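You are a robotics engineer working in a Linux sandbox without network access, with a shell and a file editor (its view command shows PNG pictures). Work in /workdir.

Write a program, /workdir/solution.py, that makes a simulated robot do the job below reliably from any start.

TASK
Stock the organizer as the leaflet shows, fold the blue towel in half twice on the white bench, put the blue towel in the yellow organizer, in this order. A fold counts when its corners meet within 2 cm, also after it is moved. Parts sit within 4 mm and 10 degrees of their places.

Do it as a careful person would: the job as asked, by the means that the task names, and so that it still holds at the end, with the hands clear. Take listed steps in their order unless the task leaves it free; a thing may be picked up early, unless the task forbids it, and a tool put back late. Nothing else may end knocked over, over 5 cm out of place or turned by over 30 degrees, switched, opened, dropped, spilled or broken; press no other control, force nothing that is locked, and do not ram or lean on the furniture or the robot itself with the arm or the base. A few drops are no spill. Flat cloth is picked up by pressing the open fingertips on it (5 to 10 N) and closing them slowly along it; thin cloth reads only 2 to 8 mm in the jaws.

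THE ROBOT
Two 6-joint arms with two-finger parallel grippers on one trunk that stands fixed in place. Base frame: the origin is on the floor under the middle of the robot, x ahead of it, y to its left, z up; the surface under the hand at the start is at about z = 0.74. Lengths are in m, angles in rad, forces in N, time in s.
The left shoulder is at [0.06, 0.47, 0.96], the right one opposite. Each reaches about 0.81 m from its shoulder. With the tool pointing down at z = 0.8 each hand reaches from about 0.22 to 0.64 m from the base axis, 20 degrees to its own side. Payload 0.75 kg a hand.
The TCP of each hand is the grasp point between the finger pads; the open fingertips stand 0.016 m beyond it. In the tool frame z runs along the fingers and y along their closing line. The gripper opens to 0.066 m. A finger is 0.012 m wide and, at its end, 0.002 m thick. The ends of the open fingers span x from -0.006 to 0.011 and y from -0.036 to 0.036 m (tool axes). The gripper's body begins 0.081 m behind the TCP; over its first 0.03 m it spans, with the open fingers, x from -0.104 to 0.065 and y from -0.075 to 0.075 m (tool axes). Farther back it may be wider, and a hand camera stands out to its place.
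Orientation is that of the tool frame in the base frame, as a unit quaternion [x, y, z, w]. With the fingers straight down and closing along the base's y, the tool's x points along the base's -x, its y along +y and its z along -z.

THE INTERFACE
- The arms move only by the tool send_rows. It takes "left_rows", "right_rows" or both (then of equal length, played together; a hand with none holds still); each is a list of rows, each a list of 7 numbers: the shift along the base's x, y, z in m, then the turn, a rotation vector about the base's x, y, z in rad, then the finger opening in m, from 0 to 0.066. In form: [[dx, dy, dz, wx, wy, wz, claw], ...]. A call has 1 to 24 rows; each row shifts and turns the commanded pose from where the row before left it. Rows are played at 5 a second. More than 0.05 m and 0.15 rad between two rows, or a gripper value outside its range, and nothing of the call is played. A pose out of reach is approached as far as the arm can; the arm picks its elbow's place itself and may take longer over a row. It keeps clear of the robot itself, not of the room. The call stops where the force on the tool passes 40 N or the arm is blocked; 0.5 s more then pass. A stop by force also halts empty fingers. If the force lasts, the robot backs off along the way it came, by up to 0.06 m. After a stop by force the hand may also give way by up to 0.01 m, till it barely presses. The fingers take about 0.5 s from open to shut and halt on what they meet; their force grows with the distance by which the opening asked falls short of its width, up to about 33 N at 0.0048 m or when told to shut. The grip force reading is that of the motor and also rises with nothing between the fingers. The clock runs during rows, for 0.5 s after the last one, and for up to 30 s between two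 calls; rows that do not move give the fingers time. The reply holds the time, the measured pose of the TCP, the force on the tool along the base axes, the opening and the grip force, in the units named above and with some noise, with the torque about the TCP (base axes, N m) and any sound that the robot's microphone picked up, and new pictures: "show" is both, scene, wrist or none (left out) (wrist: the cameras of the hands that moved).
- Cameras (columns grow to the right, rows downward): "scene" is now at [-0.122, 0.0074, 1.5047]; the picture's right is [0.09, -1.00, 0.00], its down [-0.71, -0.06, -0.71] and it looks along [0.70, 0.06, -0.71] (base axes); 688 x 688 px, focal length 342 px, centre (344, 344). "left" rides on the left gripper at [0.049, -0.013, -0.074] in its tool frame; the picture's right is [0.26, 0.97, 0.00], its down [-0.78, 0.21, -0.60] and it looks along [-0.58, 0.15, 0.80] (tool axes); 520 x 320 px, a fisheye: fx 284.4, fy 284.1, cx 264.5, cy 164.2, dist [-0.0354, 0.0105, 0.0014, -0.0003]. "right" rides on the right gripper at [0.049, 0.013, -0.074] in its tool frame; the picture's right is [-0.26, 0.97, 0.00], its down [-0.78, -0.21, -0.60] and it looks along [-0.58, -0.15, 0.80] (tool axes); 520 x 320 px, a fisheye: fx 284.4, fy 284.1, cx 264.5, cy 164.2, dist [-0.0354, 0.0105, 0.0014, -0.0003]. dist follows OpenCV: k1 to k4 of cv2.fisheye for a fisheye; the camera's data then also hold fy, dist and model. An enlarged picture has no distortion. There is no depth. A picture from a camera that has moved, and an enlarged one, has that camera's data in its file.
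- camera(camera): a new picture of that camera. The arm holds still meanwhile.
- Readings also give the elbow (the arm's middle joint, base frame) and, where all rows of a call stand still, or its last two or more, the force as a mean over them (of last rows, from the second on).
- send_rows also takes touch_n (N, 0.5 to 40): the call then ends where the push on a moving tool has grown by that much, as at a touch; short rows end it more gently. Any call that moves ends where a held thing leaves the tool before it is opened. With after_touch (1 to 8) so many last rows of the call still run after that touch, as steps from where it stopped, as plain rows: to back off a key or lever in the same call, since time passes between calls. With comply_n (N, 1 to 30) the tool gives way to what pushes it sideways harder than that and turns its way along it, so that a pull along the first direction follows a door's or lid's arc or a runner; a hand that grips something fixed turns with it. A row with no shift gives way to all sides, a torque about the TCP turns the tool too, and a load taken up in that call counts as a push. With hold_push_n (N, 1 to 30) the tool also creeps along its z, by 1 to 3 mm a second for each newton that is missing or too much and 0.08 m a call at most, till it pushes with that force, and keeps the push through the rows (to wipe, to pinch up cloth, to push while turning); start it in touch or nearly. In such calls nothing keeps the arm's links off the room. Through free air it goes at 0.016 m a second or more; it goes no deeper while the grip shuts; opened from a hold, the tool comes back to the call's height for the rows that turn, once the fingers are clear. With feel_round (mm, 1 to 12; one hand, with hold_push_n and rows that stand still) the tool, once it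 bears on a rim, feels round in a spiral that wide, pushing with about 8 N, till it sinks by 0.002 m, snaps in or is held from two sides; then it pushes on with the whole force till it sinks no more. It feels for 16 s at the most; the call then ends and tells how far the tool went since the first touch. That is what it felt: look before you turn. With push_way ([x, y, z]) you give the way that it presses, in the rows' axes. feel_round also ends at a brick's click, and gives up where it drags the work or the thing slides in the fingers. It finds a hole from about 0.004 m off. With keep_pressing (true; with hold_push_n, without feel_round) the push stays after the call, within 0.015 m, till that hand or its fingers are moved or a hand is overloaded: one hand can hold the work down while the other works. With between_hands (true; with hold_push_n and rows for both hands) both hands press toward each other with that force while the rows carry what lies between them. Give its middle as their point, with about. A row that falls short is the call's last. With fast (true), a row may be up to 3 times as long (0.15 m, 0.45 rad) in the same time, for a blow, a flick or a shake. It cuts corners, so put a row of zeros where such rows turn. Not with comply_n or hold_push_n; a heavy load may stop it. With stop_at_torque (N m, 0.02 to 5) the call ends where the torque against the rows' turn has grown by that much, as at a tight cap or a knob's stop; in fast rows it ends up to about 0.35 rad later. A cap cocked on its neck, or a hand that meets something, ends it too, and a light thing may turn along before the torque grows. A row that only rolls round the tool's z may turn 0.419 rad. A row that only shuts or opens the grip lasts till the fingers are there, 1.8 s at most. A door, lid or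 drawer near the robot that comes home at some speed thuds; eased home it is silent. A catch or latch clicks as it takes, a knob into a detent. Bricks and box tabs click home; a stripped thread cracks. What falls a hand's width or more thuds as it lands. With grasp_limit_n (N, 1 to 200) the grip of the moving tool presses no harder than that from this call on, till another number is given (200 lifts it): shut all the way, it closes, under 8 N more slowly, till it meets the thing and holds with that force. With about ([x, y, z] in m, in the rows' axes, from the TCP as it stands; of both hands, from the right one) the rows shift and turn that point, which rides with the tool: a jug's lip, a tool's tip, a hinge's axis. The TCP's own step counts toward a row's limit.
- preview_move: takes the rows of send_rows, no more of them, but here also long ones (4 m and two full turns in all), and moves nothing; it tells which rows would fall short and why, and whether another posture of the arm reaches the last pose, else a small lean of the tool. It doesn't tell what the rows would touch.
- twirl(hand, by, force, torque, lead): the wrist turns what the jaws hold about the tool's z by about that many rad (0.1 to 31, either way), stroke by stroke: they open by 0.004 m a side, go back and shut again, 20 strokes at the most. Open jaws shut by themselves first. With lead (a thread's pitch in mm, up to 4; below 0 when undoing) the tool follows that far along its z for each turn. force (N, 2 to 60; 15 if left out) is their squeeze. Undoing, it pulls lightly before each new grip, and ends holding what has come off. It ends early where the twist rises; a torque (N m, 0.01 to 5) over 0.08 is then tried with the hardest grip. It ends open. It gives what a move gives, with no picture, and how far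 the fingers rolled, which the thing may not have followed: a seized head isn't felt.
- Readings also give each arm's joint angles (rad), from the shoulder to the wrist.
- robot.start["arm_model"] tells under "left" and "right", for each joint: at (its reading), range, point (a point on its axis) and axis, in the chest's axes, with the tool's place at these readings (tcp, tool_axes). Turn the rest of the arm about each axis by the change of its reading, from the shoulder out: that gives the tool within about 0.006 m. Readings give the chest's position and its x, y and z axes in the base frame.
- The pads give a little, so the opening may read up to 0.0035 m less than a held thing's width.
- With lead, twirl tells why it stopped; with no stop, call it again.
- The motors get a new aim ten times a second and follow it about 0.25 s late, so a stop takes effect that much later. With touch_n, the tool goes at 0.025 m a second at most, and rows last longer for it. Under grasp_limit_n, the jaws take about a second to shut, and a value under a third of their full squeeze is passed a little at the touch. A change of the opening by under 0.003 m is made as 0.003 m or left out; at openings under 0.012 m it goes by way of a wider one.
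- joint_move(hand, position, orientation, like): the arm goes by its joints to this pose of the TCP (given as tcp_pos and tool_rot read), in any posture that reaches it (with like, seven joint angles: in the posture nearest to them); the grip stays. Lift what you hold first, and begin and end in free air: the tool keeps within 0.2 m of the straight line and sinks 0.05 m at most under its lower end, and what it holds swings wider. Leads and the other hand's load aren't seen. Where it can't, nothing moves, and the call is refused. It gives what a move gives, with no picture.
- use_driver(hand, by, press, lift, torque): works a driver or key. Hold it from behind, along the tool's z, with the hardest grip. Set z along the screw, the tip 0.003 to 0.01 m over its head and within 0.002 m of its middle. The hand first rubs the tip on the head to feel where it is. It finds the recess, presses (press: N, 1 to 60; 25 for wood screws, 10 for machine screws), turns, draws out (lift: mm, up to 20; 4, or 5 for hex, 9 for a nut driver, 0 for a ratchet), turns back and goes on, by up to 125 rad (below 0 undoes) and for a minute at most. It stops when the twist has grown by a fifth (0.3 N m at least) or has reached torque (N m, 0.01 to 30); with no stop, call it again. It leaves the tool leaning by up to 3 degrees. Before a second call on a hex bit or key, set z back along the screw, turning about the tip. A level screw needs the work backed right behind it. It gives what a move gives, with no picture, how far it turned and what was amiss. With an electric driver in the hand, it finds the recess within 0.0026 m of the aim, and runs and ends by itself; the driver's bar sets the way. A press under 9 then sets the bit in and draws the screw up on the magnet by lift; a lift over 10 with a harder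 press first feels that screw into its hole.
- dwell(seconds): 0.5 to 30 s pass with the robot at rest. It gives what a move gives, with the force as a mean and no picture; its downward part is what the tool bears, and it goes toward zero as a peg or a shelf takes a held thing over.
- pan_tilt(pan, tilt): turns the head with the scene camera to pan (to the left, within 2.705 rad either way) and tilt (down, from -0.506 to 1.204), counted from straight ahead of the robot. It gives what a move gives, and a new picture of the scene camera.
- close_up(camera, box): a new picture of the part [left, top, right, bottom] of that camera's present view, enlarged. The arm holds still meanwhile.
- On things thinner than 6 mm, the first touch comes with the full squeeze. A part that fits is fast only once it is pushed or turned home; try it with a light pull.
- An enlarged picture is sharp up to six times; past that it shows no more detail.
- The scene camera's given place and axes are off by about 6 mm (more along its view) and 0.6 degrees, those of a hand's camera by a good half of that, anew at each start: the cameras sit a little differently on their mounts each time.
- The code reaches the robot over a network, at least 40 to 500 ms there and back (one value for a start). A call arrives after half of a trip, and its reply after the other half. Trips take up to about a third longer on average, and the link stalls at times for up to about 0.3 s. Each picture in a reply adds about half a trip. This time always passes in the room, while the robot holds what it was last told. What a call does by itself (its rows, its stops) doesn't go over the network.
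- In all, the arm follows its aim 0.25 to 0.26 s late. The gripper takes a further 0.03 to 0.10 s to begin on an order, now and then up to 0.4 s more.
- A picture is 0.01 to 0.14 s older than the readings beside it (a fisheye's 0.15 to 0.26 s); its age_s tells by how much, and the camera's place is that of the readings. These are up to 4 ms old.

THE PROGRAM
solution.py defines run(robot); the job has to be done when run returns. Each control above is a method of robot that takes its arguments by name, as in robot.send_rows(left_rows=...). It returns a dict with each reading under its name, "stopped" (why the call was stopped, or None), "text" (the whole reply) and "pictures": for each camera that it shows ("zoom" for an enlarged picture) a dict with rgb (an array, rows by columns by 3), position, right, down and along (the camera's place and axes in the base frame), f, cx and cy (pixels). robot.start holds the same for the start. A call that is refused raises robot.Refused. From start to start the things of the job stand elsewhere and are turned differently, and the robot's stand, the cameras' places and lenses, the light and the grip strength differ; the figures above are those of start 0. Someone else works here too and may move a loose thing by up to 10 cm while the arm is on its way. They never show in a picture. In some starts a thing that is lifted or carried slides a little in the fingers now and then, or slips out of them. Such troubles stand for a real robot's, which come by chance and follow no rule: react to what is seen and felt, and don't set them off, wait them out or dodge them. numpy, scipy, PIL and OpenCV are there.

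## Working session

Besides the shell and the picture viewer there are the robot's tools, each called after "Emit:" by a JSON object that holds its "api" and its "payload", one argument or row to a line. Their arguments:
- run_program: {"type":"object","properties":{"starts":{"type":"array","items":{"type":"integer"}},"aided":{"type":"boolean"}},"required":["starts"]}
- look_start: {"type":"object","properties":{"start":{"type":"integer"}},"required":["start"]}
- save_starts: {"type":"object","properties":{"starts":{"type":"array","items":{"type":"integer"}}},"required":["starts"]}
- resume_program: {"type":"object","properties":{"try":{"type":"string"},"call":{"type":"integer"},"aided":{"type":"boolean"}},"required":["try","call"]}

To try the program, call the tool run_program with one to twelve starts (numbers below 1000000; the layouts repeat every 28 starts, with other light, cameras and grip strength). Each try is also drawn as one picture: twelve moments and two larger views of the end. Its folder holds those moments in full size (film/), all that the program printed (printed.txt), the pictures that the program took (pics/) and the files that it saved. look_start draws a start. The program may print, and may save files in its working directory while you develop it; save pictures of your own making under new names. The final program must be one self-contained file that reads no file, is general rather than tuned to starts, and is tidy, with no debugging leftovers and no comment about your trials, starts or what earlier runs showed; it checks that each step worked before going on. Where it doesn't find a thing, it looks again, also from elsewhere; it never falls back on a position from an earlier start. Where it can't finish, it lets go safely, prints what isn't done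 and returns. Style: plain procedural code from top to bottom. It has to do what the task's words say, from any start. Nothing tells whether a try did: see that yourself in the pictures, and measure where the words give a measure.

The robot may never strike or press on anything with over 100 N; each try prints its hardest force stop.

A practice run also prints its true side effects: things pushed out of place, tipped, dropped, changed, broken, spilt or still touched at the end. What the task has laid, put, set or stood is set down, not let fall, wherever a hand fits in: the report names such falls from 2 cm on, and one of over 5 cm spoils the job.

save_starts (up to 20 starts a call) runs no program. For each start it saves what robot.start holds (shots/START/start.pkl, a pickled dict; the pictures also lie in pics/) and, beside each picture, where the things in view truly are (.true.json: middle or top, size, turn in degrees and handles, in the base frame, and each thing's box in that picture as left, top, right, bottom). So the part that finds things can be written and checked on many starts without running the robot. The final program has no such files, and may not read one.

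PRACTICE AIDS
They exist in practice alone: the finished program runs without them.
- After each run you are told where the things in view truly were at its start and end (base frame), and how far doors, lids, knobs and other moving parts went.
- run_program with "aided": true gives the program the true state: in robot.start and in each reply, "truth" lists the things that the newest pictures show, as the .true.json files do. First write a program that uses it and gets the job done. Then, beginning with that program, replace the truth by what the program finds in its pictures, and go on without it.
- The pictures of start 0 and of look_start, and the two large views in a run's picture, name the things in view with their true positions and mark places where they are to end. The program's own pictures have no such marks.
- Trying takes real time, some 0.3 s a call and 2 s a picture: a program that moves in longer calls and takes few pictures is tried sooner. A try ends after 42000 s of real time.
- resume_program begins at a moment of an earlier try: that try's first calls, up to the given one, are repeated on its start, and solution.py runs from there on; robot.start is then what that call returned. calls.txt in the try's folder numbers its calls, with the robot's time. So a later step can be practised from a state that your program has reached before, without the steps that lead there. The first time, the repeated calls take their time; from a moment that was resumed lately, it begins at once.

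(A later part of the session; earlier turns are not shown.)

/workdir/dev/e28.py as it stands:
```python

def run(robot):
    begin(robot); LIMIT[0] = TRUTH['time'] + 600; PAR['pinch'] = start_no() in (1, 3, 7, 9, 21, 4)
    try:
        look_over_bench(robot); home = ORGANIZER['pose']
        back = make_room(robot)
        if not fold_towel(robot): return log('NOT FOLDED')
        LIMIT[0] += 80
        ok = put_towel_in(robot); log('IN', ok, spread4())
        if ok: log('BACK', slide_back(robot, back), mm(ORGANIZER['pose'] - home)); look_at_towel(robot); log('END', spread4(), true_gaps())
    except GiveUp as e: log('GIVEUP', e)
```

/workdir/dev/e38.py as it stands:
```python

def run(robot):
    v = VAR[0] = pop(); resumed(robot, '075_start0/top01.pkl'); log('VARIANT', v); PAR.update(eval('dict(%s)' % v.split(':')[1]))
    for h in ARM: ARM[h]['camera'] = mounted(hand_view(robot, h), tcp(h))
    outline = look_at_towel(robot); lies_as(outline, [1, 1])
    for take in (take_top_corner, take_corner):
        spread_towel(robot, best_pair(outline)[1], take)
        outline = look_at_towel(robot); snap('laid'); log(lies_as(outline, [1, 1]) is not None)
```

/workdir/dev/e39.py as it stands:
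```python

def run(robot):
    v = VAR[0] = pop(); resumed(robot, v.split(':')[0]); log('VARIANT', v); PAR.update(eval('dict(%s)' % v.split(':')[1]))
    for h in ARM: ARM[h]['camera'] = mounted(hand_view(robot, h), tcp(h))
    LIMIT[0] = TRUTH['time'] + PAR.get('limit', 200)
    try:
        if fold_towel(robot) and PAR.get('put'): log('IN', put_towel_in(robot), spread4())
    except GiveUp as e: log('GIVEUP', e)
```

```bash
cd /workdir; ls; wc -l dev/p*.py dev/x_*.py dev/e28.py dev/e38.py dev/e39.py
```

```text
__pycache__
cache
dev
pics
runs
shots
solution.py
start0
view
   483 dev/p1_core.py
   372 dev/p2_see.py
   497 dev/p3_stock.py
   133 dev/p4_slide.py
   687 dev/p5_towel.py
   305 dev/p6_fold.py
     8 dev/pm.py
    65 dev/x_dev.py
     8 dev/x_par.py
    29 dev/x_resume.py
    31 dev/x_towel.py
    11 dev/e28.py
     8 dev/e38.py
     8 dev/e39.py
  2645 total
```

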